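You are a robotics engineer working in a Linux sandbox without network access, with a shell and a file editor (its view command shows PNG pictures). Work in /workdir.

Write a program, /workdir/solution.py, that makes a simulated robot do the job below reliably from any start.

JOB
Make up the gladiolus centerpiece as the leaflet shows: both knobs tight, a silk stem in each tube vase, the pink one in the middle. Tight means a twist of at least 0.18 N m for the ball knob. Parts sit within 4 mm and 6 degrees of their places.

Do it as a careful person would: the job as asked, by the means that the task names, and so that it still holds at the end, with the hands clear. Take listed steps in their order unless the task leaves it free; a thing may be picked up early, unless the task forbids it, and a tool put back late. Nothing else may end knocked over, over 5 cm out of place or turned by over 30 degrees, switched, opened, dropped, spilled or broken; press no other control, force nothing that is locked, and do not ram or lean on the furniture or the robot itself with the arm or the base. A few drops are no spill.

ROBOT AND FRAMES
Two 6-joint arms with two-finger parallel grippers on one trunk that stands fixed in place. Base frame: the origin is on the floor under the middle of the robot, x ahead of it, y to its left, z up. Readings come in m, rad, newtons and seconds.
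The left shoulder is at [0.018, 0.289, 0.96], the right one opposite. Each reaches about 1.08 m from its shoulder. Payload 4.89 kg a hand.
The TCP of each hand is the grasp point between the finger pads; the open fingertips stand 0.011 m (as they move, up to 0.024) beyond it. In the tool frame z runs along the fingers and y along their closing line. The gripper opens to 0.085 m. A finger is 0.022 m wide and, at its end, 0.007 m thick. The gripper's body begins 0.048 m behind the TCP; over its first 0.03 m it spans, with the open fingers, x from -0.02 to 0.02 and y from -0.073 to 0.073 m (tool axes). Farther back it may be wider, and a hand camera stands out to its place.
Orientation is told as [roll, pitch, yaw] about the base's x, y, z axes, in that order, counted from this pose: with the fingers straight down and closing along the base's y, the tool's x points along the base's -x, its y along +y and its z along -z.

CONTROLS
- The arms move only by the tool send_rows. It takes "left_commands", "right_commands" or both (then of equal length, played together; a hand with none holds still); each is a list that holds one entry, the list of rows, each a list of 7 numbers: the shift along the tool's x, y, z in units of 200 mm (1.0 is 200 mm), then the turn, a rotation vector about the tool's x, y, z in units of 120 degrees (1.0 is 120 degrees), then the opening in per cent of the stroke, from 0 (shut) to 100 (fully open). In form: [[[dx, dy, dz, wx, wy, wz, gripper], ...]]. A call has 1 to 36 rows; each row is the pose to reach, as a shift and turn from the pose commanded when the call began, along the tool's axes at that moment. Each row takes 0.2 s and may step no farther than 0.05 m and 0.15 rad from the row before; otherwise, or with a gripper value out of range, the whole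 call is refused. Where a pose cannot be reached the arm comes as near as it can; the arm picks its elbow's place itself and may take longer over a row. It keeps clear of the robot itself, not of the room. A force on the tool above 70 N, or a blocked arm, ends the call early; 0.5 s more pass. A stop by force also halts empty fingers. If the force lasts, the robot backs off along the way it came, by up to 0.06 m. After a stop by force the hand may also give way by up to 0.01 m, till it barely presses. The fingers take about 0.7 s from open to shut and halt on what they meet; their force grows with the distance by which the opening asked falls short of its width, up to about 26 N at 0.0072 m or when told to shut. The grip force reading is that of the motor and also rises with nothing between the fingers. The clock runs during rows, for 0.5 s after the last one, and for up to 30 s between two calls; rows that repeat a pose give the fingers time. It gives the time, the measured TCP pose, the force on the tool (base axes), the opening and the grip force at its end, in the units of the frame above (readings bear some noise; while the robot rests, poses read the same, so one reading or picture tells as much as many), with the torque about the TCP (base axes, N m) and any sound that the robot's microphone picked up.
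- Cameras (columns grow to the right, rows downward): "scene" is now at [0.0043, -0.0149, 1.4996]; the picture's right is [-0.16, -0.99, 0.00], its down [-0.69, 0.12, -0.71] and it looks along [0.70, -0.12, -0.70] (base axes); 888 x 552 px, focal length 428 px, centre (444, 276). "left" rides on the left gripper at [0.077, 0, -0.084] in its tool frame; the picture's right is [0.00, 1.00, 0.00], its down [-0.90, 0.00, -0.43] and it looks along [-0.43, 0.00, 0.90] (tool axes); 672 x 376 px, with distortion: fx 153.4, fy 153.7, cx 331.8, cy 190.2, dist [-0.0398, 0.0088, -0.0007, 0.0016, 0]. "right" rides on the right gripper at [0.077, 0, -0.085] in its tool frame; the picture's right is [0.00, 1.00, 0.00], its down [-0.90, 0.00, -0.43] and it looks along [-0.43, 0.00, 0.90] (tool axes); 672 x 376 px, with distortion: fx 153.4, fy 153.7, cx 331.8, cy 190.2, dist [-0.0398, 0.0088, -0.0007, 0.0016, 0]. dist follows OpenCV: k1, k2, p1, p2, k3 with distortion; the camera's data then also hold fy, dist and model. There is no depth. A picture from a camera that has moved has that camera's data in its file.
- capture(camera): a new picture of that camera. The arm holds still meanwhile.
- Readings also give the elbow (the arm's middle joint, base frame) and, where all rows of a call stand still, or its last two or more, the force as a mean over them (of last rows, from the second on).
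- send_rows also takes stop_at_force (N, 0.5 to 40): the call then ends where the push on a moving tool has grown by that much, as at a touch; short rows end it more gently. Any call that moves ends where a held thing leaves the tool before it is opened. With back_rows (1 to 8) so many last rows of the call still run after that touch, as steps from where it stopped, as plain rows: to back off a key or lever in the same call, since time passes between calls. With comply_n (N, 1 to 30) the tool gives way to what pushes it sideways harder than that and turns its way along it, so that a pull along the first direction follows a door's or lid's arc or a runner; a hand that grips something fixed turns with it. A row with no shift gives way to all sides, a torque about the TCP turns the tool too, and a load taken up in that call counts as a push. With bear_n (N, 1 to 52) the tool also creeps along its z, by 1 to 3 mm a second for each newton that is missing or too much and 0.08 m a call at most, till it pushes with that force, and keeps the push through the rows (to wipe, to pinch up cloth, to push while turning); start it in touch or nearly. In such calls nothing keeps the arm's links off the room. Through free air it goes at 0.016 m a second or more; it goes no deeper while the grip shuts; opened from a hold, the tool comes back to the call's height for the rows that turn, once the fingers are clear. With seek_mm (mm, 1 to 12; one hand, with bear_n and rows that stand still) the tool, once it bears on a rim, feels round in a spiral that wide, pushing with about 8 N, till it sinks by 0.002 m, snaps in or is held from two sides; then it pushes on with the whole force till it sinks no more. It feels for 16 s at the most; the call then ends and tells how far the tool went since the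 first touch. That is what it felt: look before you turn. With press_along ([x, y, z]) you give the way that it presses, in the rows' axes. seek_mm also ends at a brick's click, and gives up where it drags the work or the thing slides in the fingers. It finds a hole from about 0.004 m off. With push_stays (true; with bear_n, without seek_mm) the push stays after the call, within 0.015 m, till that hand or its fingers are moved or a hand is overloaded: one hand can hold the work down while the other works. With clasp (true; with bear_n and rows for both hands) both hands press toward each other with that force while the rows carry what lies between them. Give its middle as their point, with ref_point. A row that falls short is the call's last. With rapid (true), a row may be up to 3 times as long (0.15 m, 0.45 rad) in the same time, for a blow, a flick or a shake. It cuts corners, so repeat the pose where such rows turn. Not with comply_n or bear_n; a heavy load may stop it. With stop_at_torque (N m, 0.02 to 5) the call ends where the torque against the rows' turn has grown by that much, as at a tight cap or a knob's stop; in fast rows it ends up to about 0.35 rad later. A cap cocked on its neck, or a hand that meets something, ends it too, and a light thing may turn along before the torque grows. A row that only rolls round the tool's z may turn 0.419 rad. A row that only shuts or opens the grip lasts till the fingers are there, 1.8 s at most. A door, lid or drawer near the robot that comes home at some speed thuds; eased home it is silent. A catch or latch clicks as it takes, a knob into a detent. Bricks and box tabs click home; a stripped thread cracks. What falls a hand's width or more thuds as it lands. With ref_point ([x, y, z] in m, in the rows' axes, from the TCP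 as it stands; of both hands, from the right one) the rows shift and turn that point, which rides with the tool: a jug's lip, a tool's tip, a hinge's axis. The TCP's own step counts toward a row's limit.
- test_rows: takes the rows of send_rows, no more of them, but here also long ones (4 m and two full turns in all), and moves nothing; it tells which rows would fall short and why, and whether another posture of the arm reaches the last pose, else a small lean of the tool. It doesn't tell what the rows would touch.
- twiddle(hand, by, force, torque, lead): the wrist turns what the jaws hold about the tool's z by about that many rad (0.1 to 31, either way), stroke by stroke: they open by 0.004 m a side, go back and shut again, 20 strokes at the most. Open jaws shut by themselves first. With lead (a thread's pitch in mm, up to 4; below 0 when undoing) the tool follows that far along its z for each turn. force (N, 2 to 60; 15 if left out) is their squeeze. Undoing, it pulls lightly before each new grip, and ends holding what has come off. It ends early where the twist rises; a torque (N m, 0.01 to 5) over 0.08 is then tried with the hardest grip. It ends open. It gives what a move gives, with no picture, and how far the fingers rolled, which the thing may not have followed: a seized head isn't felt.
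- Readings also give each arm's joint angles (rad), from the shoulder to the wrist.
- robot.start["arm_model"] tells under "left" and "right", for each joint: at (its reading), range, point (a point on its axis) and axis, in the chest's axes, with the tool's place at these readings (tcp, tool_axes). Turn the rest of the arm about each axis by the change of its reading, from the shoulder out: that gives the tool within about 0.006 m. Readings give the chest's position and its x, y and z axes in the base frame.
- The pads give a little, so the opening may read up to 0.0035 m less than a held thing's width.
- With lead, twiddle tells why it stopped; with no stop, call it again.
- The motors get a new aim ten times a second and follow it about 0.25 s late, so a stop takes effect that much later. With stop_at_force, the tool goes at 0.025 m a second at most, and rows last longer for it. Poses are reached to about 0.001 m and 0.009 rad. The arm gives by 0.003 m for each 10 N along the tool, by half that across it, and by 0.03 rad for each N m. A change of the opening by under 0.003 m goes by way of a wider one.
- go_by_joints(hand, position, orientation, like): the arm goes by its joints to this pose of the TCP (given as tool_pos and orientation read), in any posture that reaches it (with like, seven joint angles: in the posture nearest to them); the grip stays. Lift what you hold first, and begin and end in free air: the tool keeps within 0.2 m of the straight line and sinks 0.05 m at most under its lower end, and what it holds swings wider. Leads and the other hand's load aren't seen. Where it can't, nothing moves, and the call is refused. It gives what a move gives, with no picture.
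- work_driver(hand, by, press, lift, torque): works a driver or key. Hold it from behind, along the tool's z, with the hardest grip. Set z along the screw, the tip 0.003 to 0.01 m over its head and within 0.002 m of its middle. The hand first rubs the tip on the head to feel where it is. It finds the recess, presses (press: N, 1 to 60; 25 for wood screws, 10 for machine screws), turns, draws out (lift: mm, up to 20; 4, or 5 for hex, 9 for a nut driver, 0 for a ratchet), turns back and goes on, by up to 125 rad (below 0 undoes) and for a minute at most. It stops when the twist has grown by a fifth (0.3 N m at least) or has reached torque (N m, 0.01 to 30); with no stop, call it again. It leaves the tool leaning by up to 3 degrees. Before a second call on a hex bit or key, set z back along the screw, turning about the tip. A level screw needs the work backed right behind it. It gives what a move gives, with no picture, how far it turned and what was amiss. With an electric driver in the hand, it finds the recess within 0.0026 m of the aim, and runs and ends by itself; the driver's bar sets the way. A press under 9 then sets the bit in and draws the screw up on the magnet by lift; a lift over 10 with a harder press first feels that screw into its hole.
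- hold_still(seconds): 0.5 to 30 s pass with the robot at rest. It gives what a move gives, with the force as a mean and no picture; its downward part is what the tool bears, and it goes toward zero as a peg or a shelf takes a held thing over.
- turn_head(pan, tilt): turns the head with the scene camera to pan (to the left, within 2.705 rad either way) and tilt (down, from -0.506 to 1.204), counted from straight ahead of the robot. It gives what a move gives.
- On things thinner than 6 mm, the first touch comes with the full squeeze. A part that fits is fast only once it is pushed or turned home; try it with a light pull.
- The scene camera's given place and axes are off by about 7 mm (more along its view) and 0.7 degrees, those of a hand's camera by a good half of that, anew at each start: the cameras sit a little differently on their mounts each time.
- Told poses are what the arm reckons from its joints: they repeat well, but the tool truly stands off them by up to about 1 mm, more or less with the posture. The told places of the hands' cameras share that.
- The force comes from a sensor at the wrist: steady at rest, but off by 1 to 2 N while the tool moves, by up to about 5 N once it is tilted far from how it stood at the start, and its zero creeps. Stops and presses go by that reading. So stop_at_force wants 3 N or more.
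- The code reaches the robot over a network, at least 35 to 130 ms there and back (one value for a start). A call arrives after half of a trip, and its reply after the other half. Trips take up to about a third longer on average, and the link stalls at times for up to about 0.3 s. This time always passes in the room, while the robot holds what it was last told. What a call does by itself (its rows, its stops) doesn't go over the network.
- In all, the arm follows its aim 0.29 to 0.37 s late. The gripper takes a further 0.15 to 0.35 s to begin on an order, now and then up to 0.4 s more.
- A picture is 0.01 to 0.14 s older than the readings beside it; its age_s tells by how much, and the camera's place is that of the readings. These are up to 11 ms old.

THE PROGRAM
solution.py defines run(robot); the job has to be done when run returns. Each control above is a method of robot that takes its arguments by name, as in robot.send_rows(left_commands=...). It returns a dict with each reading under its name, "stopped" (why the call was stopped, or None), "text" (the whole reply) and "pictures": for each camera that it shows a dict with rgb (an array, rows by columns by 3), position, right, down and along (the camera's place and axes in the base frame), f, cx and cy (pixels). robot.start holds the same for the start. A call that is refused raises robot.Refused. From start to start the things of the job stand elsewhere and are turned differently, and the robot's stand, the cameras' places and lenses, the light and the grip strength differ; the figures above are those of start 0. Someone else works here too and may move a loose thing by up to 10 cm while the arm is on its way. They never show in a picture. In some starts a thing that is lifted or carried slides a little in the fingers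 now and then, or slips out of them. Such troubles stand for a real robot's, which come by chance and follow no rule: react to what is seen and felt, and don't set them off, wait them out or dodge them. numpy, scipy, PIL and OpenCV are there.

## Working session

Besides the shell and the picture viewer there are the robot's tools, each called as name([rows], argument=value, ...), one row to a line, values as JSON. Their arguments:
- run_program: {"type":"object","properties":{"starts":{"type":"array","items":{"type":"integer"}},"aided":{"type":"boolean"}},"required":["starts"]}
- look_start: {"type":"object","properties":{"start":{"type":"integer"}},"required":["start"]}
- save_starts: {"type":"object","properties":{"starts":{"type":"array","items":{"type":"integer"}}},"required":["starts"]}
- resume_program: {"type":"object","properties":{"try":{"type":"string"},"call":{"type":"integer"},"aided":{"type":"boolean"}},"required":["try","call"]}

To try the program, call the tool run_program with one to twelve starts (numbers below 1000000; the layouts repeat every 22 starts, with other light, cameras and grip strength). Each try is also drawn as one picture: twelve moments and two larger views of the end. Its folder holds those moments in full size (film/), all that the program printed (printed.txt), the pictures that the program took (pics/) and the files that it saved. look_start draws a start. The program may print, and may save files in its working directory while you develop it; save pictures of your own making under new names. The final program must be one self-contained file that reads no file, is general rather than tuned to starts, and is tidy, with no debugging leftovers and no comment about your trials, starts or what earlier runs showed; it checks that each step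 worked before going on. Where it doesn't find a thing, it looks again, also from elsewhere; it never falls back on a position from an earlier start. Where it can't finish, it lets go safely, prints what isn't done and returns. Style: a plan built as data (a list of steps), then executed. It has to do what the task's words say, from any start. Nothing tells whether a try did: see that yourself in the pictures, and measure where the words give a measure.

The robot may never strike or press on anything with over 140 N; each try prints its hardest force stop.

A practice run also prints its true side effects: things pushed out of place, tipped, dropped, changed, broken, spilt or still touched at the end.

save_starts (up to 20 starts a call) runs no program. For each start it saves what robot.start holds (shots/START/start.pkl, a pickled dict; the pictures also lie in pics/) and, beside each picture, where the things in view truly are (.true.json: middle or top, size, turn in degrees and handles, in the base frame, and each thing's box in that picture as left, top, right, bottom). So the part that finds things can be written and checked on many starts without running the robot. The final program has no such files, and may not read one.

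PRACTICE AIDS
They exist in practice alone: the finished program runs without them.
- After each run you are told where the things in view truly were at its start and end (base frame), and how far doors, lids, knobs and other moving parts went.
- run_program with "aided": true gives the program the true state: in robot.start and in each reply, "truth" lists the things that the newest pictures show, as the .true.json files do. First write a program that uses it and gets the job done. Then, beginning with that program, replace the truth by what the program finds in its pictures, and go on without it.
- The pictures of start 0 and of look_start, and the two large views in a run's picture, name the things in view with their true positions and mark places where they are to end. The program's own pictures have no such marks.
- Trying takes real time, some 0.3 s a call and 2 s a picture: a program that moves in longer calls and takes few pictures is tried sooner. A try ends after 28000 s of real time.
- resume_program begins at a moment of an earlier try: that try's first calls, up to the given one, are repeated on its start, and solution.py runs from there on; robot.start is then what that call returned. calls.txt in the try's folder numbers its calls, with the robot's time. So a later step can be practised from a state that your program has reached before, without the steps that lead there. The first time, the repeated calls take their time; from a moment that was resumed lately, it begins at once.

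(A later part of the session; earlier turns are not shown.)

View /workdir/v/a.png

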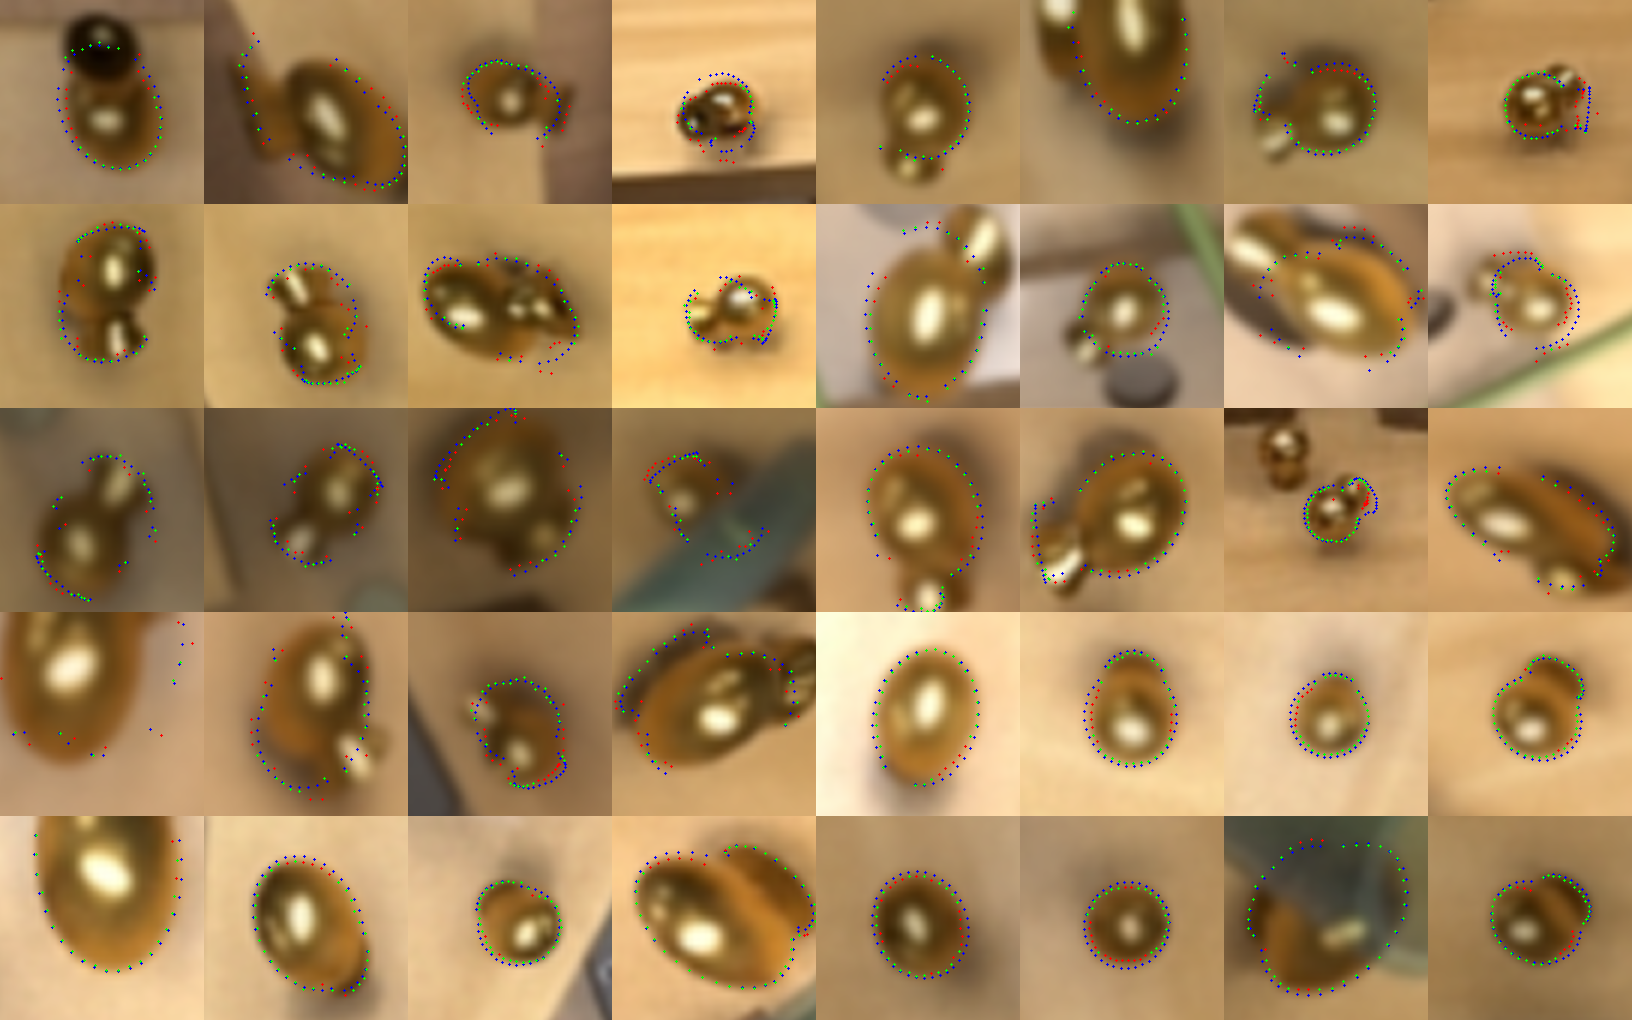

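```bash
cd /workdir && wc -l src/*.py && cat mk.sh
```

```text
  119 src/a_head.py
   52 src/b_view.py
  216 src/c_fit.py
   33 src/d_hand.py
  150 src/e_arm.py
  168 src/f_kinds.py
   62 src/g_find.py
  177 src/h_bench.py
  247 src/i_plan.py
  439 src/j_job.py
   66 src/z_dev.py
 1729 total
#!/bin/bash
# ./mk.sh -> dev build with hooks; ./mk.sh final -> clean build
cd /workdir
if [ "$1" = final ]; then cat src/[a-y]_*.py > solution.py; else cat src/[a-y]_*.py src/z_dev.py $1 > solution.py; fi
python3 -m py_compile solution.py && wc -l solution.py
```

```bash
cd /workdir && cat src/a_head.py src/b_view.py src/c_fit.py
```

```text
"""Assembles the gladiolus centerpiece: rail, two knobs, three tube vases, three stems."""
import itertools
from dataclasses import dataclass, field, replace
from functools import cached_property

import cv2
import numpy as np
from scipy import ndimage
from scipy.spatial.transform import Rotation

# The bench and the parts, in metres.
TABLE = 0.74
BOARD_LENGTH = 0.27
BASE_WIDTH, BASE_TOP, SOCKET_DEPTH = 0.085, 0.026, 0.014
RAIL_WIDTH, RAIL_THICKNESS = 0.046, 0.012
HOLDER_LENGTH, HOLDER_WIDTH, HOLDER_TOP, HOLDER_FLOOR = 0.19, 0.06, 0.026, 0.006
HOLES, HOLDER_HOLES, HOLE_RADIUS = (-0.07, 0.0, 0.07), (-0.065, 0.0, 0.065), 0.013
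POSTS, POST_RADIUS, COLLAR_RADIUS, STUD_RADIUS = (-0.118, 0.118), 0.005, 0.008, 0.003
COLLAR_TOP, STUD_TOP = 0.108, 0.128
RAIL_TOP = COLLAR_TOP + RAIL_THICKNESS
KNOB_RADIUS, KNOB_CENTRE, KNOB_FOOT = 0.013, 0.020, 0.009
TUBE_RADIUS, TUBE_LENGTH = 0.0125, 0.145
STEM_RADIUS, STEM_LENGTH, STALK_LENGTH, BLOOM_RADIUS, STEM_REST = 0.0039, 0.358, 0.158, 0.034, 0.037
SHEET_WIDTH, SHEET_LEAN, SHEET_TOP = 0.42, 0.134, 0.265

X, Y, Z = np.eye(3)
TOOL_DOWN = np.diag([-1.0, 1.0, -1.0])


class Failed(Exception):
    """A step did not work out."""


# ---------------------------------------------------------------- poses (4 x 4 matrices)

def pose(position=(0, 0, 0), axes=np.eye(3)):
    matrix = np.eye(4)
    matrix[:3, :3], matrix[:3, 3] = axes, position
    return matrix


def turn(vector):
    return Rotation.from_rotvec(np.asarray(vector, float)).as_matrix()


def turn_vector(axes):
    return Rotation.from_matrix(axes[:3, :3]).as_rotvec()


def flat(x, y, yaw=0.0, z=TABLE):
    return pose((x, y, z), turn(Z * yaw))


def nudge(six):
    """The pose for a shift and a rotation vector."""
    return pose(six[:3], turn(six[3:]))


def shifted(frame, shift):
    return pose(frame[:3, 3] + shift, frame[:3, :3])


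def inverse(frame):
    return pose(-frame[:3, :3].T @ frame[:3, 3], frame[:3, :3].T)


def tidy(frame):
    """The pose freed of rounding errors."""
    return pose(frame[:3, 3], Rotation.from_matrix(frame[:3, :3]).as_matrix())


def apply(frame, points):
    return np.asarray(points, float) @ frame[:3, :3].T + frame[:3, 3]


def carried(frames, points):
    """The points as they lie in each of many poses."""
    return points @ np.swapaxes(frames[..., :3, :3], -1, -2) + frames[..., None, :3, 3]


def spun(angle):
    return pose(axes=turn(Z * angle))


def displacement(first, second):
    """How far two poses are apart, a turn counting as at a lever of 0.13 m."""
    return norm((first - second)[:3, 3]) + 0.13 * norm(turn_vector(inverse(first) @ second))


def yaw_of(frame):
    return bearing(frame[:3, 0])


def heading(angle):
    return np.stack([np.cos(angle), np.sin(angle), np.zeros_like(angle)], -1)


def bearing(vector):
    return np.arctan2(vector[..., 1], vector[..., 0])


def wrap(angle):
    return (angle + np.pi) % (2 * np.pi) - np.pi


def norm(vectors):
    return np.linalg.norm(vectors, axis=-1)


def unit(vectors):
    return vectors / np.maximum(norm(vectors), 1e-12)[..., None]


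def along(origin, axis):
    """A pose at origin whose z is the given axis, turned as little as can be."""
    side = np.cross(Z, axis)
    return pose(origin, turn(unit(side) * np.arctan2(norm(side), axis[2])))


# ---------------------------------------------------------------- pictures

class View:
    """A picture with its camera. All views of one camera share `mount`, the error of its told place."""

    def __init__(self, picture, mount):
        self.rgb = cv2.GaussianBlur(picture['rgb'].astype(np.float32), (0, 0), 0.6)
        axes = np.array([picture['right'], picture['down'], picture['along']], float).T
        self.told = pose(picture['position'], Rotation.from_matrix(axes).as_matrix())
        self.focal = np.array([picture['f'], picture.get('fy', picture['f'])])
        self.centre = np.array([picture['cx'], picture['cy']])
        self.lens = np.array(picture.get('dist', np.zeros(5)), float)
        self.mount = mount
        self.free = np.ones(self.rgb.shape[:2], np.float32)
        self.tool = None

    @property
    def frame(self):
        return self.told @ nudge(self.mount)

    @property
    def eye(self):
        return self.frame[:3, 3]

    def project(self, points):
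        local = apply(inverse(self.frame), points)
        x, y = np.moveaxis(local[..., :2] / np.maximum(local[..., 2:], 1e-3), -1, 0)
        k1, k2, p1, p2, k3 = self.lens
        r = x * x + y * y
        gain = 1 + r * (k1 + r * (k2 + r * k3))
        bent = np.stack([x * gain + 2 * p1 * x * y + p2 * (r + 2 * x * x),
                         y * gain + 2 * p2 * x * y + p1 * (r + 2 * y * y)], -1)
        return np.clip(bent * self.focal + self.centre, -3000, 3000)

    def sample(self, pixels, image=None):
        """The image's values at an array of pixels of any shape."""
        image = self.rgb if image is None else image
        spots = np.asarray(pixels, np.float32).reshape(-1, 2)
        padded = np.pad(spots, ((0, 1024 - len(spots) % 1024), (0, 0))).reshape(-1, 1024, 2)
        values = cv2.remap(image, padded, None, cv2.INTER_LINEAR).reshape((-1,) + image.shape[2:])
        return values[:len(spots)].reshape(np.shape(pixels)[:-1] + image.shape[2:])

    def shows(self, pixels):
        return self.sample(pixels, self.free) > 0.99

    def hide(self, points, margin=2):
        """Marks the hull of these points as hidden."""
        hull = cv2.convexHull(np.round(self.project(points)).astype(np.int32))
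        cv2.fillConvexPoly(self.free, hull, 0)
        cv2.polylines(self.free, [hull], True, 0, 2 * margin + 1)


# ---------------------------------------------------------------- outlines of the parts
# An outline lists edge points in the part's frame: point (3), tangent (3), outward direction (3), sort of edge.

RIM, WOOD, BRASS, GLASS, LEAF = range(5)


def edges(points, tangent, outward, sort):
    return np.column_stack(np.broadcast_arrays(points, tangent, outward) + (np.full(len(points), sort),))


def ring(x, z, radius, count, sort=RIM):
    spokes = heading(np.arange(count) * 2 * np.pi / count)
    return edges((x, 0, z) + radius * spokes, np.cross(Z, spokes), spokes, sort)


def board(length, width, top, holes):
    lengthwise = np.linspace(-0.48, 0.48, 40)[:, None] * length * X
    crosswise = np.linspace(-0.42, 0.42, 10)[:, None] * width * Y
    return np.vstack([edges(lengthwise + (0, s * width / 2, top), X, s * Y, WOOD) for s in (-1, 1)]
                     + [edges(crosswise + (s * length / 2, 0, top), Y, s * X, WOOD) for s in (-1, 1)]
                     + [ring(x, top, HOLE_RADIUS, 28) for x in holes])


def cylinder(eye, x, low, high, radius, count, sort):
    """The two sides of a cylinder along z as they show from eye."""
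    toward = (eye - (x, 0, 0)) * (1, 1, 0)
    if norm(toward) < 1.3 * radius:
        return np.zeros((0, 10))
    axis = (x, 0, 0) + np.linspace(low, high, count)[:, None] * Z
    spokes = heading(bearing(toward) + np.arccos(radius / norm(toward)) * np.array([-1, 1]))
    return np.vstack([edges(axis + radius * spoke, Z, spoke, sort) for spoke in spokes])


def base_outline(eye):
    posts = [cylinder(eye, x, BASE_TOP + 0.012, COLLAR_TOP - 0.014, POST_RADIUS, 12, BRASS) for x in POSTS]
    return np.vstack([board(BOARD_LENGTH, BASE_WIDTH, BASE_TOP, HOLES)] + posts)


def rail_outline(eye):
    return np.vstack([board(BOARD_LENGTH, RAIL_WIDTH, RAIL_THICKNESS, HOLES)]
                     + [ring(x, RAIL_THICKNESS, 0.0034, 12) for x in POSTS])


def stand_outline(eye):
    top = board(BOARD_LENGTH, RAIL_WIDTH, RAIL_TOP, HOLES)
    return np.vstack([top, base_outline(eye)[::2]])


def holder_outline(eye):
    return board(HOLDER_LENGTH, HOLDER_WIDTH, HOLDER_TOP, HOLDER_HOLES)


def knob_outline(eye):
    centre = KNOB_CENTRE * Z
    share = KNOB_RADIUS / norm(eye - centre)
    circle = ring(0, KNOB_RADIUS * share, KNOB_RADIUS * np.sqrt(1 - share ** 2), 36)
    points, tangent, outward = (circle[:, k:k + 3] @ along(centre, unit(eye - centre))[:3, :3].T for k in (0, 3, 6))
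    ball = edges(centre + points, tangent, outward, BRASS)
    rim = ring(0, 0, KNOB_FOOT, 28, BRASS)
    rim = rim[(((eye - rim[:, :3]) * (rim[:, 6:9] + 0.3 * Z)).sum(1) > 0) != (eye[2] < 0)]
    foot = np.vstack([rim, cylinder(eye, 0, 0.002, 0.004, KNOB_FOOT - 0.001, 2, BRASS)])

    def passes(model, point):
        return norm(np.cross(point - eye, unit(model[:, :3] - eye)))

    return np.vstack([ball[passes(ball, 0.004 * Z) > KNOB_FOOT], foot[passes(foot, centre) > KNOB_RADIUS + 0.001]])


def tube_outline(eye):
    foot, mouth = (ring(0, z, TUBE_RADIUS, 48, GLASS) for z in (0, TUBE_LENGTH))
    ends = []
    for rim, outward in ((foot, -Z), (mouth, Z)):
        sight = eye - rim[:, :3]
        rim = rim[((sight * rim[:, 6:9]).sum(1) > 0) != (sight @ outward > 0)]
        ends.append(edges(rim[:, :3], rim[:, 3:6], rim[:, 6:9] + outward, GLASS))
    return np.vstack([cylinder(eye, 0, 0.004, TUBE_LENGTH - 0.004, TUBE_RADIUS, 24, GLASS)] + ends)


def stem_outline(eye):
    across = heading(bearing(eye) + np.pi / 2)
    foot = edges(STEM_RADIUS * np.linspace(-0.3, 0.3, 8)[:, None] * across, across, -Z, LEAF)
    return np.vstack([cylinder(eye, 0, 0.008, STALK_LENGTH - 0.01, STEM_RADIUS, 30, LEAF), foot])


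def sheet_points(across, up):
    """Points on a leaflet's leaning sheet, given in shares of its width and height."""
    across, up = np.broadcast_arrays(across, up)
    return np.column_stack([SHEET_LEAN * up.ravel(), SHEET_WIDTH * across.ravel(), SHEET_TOP * up.ravel()])


def leaflet_outline(eye):
    sides = [edges(sheet_points(s / 2, np.linspace(0.05, 0.9, 20)), (SHEET_LEAN, 0, SHEET_TOP), s * Y, WOOD) for s in (-1, 1)]
    return np.vstack(sides + [edges(sheet_points(np.linspace(-0.48, 0.48, 40), 0), Y, -X, WOOD)])


# ---------------------------------------------------------------- fitting outlines to pictures

def edge_strength(colours, sorts):
    """How much each step of the inside-to-outside colour profiles looks like its sort of edge."""
    red, green, blue = np.moveaxis(colours + 4, -1, 0)
    light = (red + green + blue) / 3
    level = light.max(axis=1, keepdims=True)
    brighter = np.gradient(light, axis=1) / level
    yellower = np.gradient((red - blue) / (red + blue), axis=1)
    redder = np.gradient(red, axis=1) / red.max(axis=1, keepdims=True)
    less_green = np.maximum(np.gradient(red - green, axis=1), 0) / level
    change = np.sqrt((np.gradient(colours, axis=1) ** 2).mean(-1)) / level
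    strengths = [brighter, np.hypot(change, 1.5 * yellower), np.hypot(change, yellower), redder, np.sqrt(2 * less_green * change)]
    return np.choose(sorts[:, None].astype(int), strengths)


class Match:
    """The edges of one picture that lie within `reach` pixels of a part's outline."""

    def __init__(self, view, frame, kind, others, reach):
        eye = apply(inverse(frame), view.eye)
        model = kind.outline(eye)
        points = model[:, :3]
        pixels, ahead, out = view.project(apply(frame, [points, points + 1e-4 * model[:, 3:6], points + 1e-4 * model[:, 6:9]]))
        normals = unit((ahead - pixels)[:, ::-1] * (1, -1))
        normals *= np.sign(((out - pixels) * normals).sum(1))[:, None]
        steps = np.arange(-reach - 1, reach + 1.01, 0.5)
        lines = pixels[:, None] + steps[:, None] * normals[:, None]
        hidden = kind.body.hides(eye, points, own=True) | others.hides(view.eye, apply(frame, points))
        shown = view.shows(lines).all(1) & ~hidden
        self.view, self.looked_for = view, int(shown.sum())
        strength = edge_strength(view.sample(lines), model[:, 9])
        inner = strength[:, 1:-1]
        peaks = (inner > strength[:, :-2]) & (inner >= strength[:, 2:])
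        liking = np.sqrt(np.maximum(inner, 0)) * np.exp(-0.5 * (steps[1:-1] / reach) ** 2)
        best = np.argmax(liking * peaks, 1)
        rows = np.arange(len(best))
        before, peak, after = (strength[rows, best + k] for k in range(3))
        offsets = steps[best + 1] + 0.25 * (before - after) / np.minimum(before - 2 * peak + after, -1e-9)
        found = shown & peaks[rows, best] & (peak > 0.012)
        self.points, self.normals = points[found], normals[found]
        self.pixels = pixels[found] + offsets[found, None] * self.normals
        self.weights = np.minimum(peak[found] / 0.04, 1.0)

    def misses(self, frame):
        return ((self.view.project(apply(frame, self.points)) - self.pixels) * self.normals).sum(1)


@dataclass(eq=False)
class Fit:
    """A part's pose as fitted to some pictures.

    `freedom` maps the coordinates of the part's frame, or of the `pivot` pose, to how far they may be off.
    """
    kind: 'Kind'
    frame: np.ndarray
    views: list
    freedom: dict
    others: 'Solids'
    pivot: np.ndarray = None
    matches: list = field(default_factory=list)

    def misses(self):
        return np.concatenate([match.misses(self.frame) for match in self.matches])

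    @property
    def looked_for(self):
        return sum(match.looked_for for match in self.matches)

    @property
    def agreement(self):
        """The share of the outline in sight that lies on a clear edge."""
        trust = np.concatenate([match.weights for match in self.matches])
        return np.sqrt(trust[abs(self.misses()) < 0.8]).sum() / (self.looked_for + 4)


def adjust(fits, reaches=(5, 4, 3, 2, 1.5), mounts=()):
    """Moves the fits' poses, and the given (mount, spread) pairs, till the outlines lie on the edges."""
    spreads = np.array([s for f in fits for s in f.freedom.values()] + [s for _, six in mounts for s in six])
    pivots = [f.frame if f.pivot is None else f.pivot for f in fits]
    starts = [inverse(pivot) @ f.frame for f, pivot in zip(fits, pivots)]
    values = np.concatenate([np.zeros(len(spreads) - 6 * len(mounts))] + [mount for mount, _ in mounts])

    def place(vector):
        rest = iter(vector)
        for fit, pivot, start in zip(fits, pivots, starts):
            six = np.zeros(6)
            six[list(fit.freedom)] = [next(rest) for _ in fit.freedom]
            fit.frame = pivot @ nudge(six) @ start
        for mount, _ in mounts:
            mount[:] = [next(rest) for _ in mount]

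    def misses(vector):
        place(vector)
        return np.concatenate([f.misses() for f in fits])

    for reach in reaches:
        for fit in fits:
            fit.matches = [Match(view, fit.frame, fit.kind, fit.others, reach) for view in fit.views]
        trust = np.concatenate([m.weights for f in fits for m in f.matches])
        here = misses(values)
        slopes = np.column_stack([(misses(values + 1e-5 * step) - here) / 1e-5 for step in np.eye(len(values))])
        change = np.zeros(len(values))
        for scale in np.geomspace(reach, max(0.35, 0.15 * reach), 6):
            weighted = slopes.T * trust / (1 + ((here + slopes @ change) / scale) ** 2) ** 2
            change = -np.linalg.solve(weighted @ slopes + np.diag(spreads ** -2.0), weighted @ here + values / spreads ** 2)
        values = values + change
        place(values)
    return fits[0]


def refit(fit, reach=7):
    """The fit adjusted to the nearest edges, unless some within `reach` pixels suit it clearly better."""
    near, far = (adjust([replace(fit)], (*first, 3, 2, 1.5)) for first in ((3,), (reach, 0.7 * reach, 4)))
    return far if far.agreement > near.agreement + 0.12 else near


HAND_MOUNT = (0.004,) * 3 + (0.007,) * 3
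HEAD_MOUNT = (0.007,) * 3 + (0.012,) * 3
```

```bash
cd /workdir && cat src/d_hand.py src/e_arm.py
```

```text
# ---------------------------------------------------------------- the hand's shape (tool frame)

def fingertip(width):
    """How far the fingertips stand beyond the TCP at this opening."""
    return 0.024 - 0.94 * (0.0568 - np.sqrt(0.057 ** 2 - (width / 2 - 0.005) ** 2))


def corners(xs, ys, zs):
    return np.array(list(itertools.product(xs, ys, zs)))


def hand_hulls(width):
    """Convex pieces that cover what the hand's own camera sees of it."""
    half, tip = width / 2, fingertip(width)
    hulls = [corners((-0.02, 0.02), (-0.04, 0.04), (-0.048, -0.07))]
    for side in (-1, 1):
        joint = corners((-0.018, 0.018), side * (half + np.array([-0.001, 0.03])), (tip - 0.04, tip - 0.056))
        hulls.append(corners((-0.011, 0.011), side * (half + np.array([0, 0.012])), (tip, tip - 0.045)))
        hulls.append(np.vstack([joint, corners((-0.02, 0.02), (side * 0.006, side * 0.073), (-0.075,))]))
    return hulls


def hand_balls(width):
    """Rows of centre and radius of balls that cover the hand."""
    half, tip = width / 2, fingertip(width)
    finger = [(x, half + 0.006, tip - back, 0.006) for x in (-0.005, 0.005) for back in (0.006, 0.018, 0.032)]
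    linkage = [(0, half + 0.015, tip - 0.052, 0.016), (0, 0.05, -0.072, 0.022), (0, 0.019, -0.068, 0.023)]
    side = np.array(finger + linkage)
    middle = [(0, 0, z, 0.045) for z in (-0.115, -0.16, -0.21)]
    fittings = [(0.083, 0, -0.1, 0.026), (0.05, 0, -0.11, 0.02), (-0.038, 0, -0.104, 0.028)]
    return np.vstack([side, side * (1, -1, 1, 1), middle, fittings])


# ---------------------------------------------------------------- arms

UPPER_ARM, FOREARM, WRIST_OFFSET, WRIST_LINK, TOOL_LENGTH, LINK_RADIUS = 0.425, 0.392, 0.134, 0.1, 0.242, 0.06
STROKE = 0.085


def tool_axes(yaw=0.0, pitch=0.0, roll=0.0):
    """Fingers down and turned by yaw; then swung away from the camera's side by pitch and sideways by roll."""
    return Rotation.from_euler('ZYX', [yaw, -pitch, roll]).as_matrix() @ TOOL_DOWN


def blend(start, end, count):
    """Evenly spaced poses on the shortest way from start (left out) to end."""
    shares = np.arange(1, count + 1)[:, None] / count
    frames = np.tile(start, (count, 1, 1))
    frames[:, :3, 3] += shares * (end - start)[:3, 3]
    frames[:, :3, :3] = start[:3, :3] @ turn(shares * turn_vector(inverse(start) @ end))
    return frames


def trace(waypoints, pace=0.04, swing=0.13):
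    """The poses, one to a row, that lead from the first waypoint through the others."""
    legs = []
    for start, end in zip(waypoints, waypoints[1:]):
        size = max(norm((end - start)[:3, 3]) / pace, norm(turn_vector(inverse(start) @ end)) / swing)
        legs.append(blend(start, end, int(size) + 1))
    return np.concatenate(legs)


class Link:
    """The line to the robot, with its newest readings."""

    def __init__(self, robot):
        self.robot, self.readings = robot, dict(robot.start)

    def call(self, control, **arguments):
        try:
            reply = getattr(self.robot, control)(**arguments)
        except self.robot.Refused as refusal:
            raise Failed(f'{control} was refused: {refusal}') from refusal
        self.readings.update(reply)
        return reply

    def view(self, camera, mount):
        return View(self.call('capture', camera=camera)['pictures'][camera], mount)


class Arm:
    """One arm with its hand and its camera."""

    def __init__(self, link, side):
        self.link, self.side = link, side
        self.inward = 1 if side == 'right' else -1
        start = link.robot.start
        self.root = np.add(start['arm_model'][side]['point'][0], start['chest position'])
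        self.mount = np.zeros(6)
        self.camera = inverse(self.frame) @ View(start['pictures'][side], self.mount).told
        self.opening = STROKE
        self.aim = self.frame
        self.home = pose((0.45, -0.63 * self.inward, 1.15), tool_axes())
        self.load = self.as_gripped = None

    def read(self, name):
        return self.link.readings[f'{self.side}_{name}']

    @property
    def frame(self):
        return pose(self.read('tool_pos'), Rotation.from_euler('xyz', self.read('orientation')).as_matrix() @ TOOL_DOWN)

    @property
    def width(self):
        return self.read('grip_width')

    @property
    def force(self):
        return np.array(self.read('force'))

    @property
    def balls(self):
        """Balls that cover the hand and its load, in the tool frame."""
        if self.load is None:
            return hand_balls(self.opening)
        balls = self.load.kind.body.balls
        return np.vstack([hand_balls(self.width), np.column_stack([apply(self.load.local, balls[:, :3]), balls[:, 3]])])

    def posture(self, frames):
        """For tool poses: how far they are inside the arm's range (m), the last joint, and elbow and wrist points."""
        tool_x, tool_z = frames[..., :3, 0], frames[..., :3, 2]
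        wrist = frames[..., :3, 3] - TOOL_LENGTH * tool_z - self.root
        aside = np.arcsin(WRIST_OFFSET / np.maximum(norm(wrist[..., :2]), WRIST_OFFSET))
        azimuth = np.arctan2(wrist[..., 1], wrist[..., 0]) - self.inward * aside
        forward = np.stack([np.cos(azimuth), np.sin(azimuth), 0 * azimuth], -1)
        leftward = np.cross(Z, forward)
        link = np.cross(tool_z, leftward)
        squareness, link = norm(link), unit(link)
        knuckle = wrist - WRIST_LINK * link
        ahead, above = (knuckle * forward).sum(-1), knuckle[..., 2]
        span = np.hypot(ahead, above)
        lift = np.arccos(np.clip((span ** 2 + UPPER_ARM ** 2 - FOREARM ** 2) / (2 * span * UPPER_ARM), -1, 1))
        lift = (lift + np.arctan2(above, ahead))[..., None]
        elbow = UPPER_ARM * (np.cos(lift) * forward + np.sin(lift) * Z)
        roll = np.arctan2((np.cross(tool_x, link) * tool_z).sum(-1), -(tool_x * link).sum(-1))
        slack = np.minimum.reduce([UPPER_ARM + FOREARM - 0.008 - span, span - 0.25, 0.2 * (2.95 - abs(roll)),
                                   0.2 * (squareness - 0.35), 0.2 * ((link * forward).sum(-1) + 0.2)])
        forearm_end = knuckle - self.inward * WRIST_OFFSET * leftward
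        return slack, roll, np.stack([(elbow + 2 * forearm_end) / 3, forearm_end, knuckle, wrist], -2) + self.root

    def send(self, frames, opening=None, **options):
        """Plays the poses as rows. Tells whether a force or torque stopped them."""
        self.opening = self.opening if opening is None else opening
        grip = float(np.clip(100 * self.opening / STROKE, 0, 100))
        for first in range(0, len(frames), 36):
            steps = inverse(self.aim) @ np.array(frames[first:first + 36])
            turns = Rotation.from_matrix(steps[:, :3, :3]).as_rotvec()
            rows = np.column_stack([steps[:, :3, 3] / 0.2, turns / np.radians(120), np.full(len(steps), grip)])
            reply = self.link.call('send_rows', **{f'{self.side}_commands': [rows.tolist()]}, **options)
            stopped = bool(reply['stopped']) or 'out of reach' in reply['text']
            self.aim = self.frame if stopped else tidy(frames[first + len(steps) - 1])
            if self.load is not None and ('left the tool' in reply['text'] or self.width < 0.003):
                name, self.load = self.load.kind.name, None
                raise Failed(f'the {name} has slipped out of the {self.side} hand')
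            if stopped:
                return True
        return False

    def move(self, *waypoints, pace=0.04, swing=0.13, rest=2, **options):
        legs = [list(trace(leg, pace, swing)) for leg in zip((self.aim,) + waypoints, waypoints)]
        return self.send([frame for leg in legs for frame in leg + leg[-1:] * rest], **options)

    def settle(self, goal):
        """Goes to a nearby pose as exactly as the arm can."""
        for _ in range(4):
            self.move(goal, pace=0.01)
            if displacement(goal, self.frame) < 0.0009:
                return
            self.aim = blend(self.aim, self.frame, 3)[1]

    def grip(self, opening):
        self.send([self.aim] * 2, opening)

    def look(self):
        """A picture with the hand masked out. Its place is reckoned from the tool's, so that the two agree."""
        view = self.link.view(self.side, self.mount)
        view.tool = pose(self.read('tool_pos'), view.told[:3, :3] @ self.camera[:3, :3].T)
        view.told = view.tool @ self.camera
        for hull in hand_hulls(self.width):
            view.hide(apply(view.tool, hull), 4)
        return view
```

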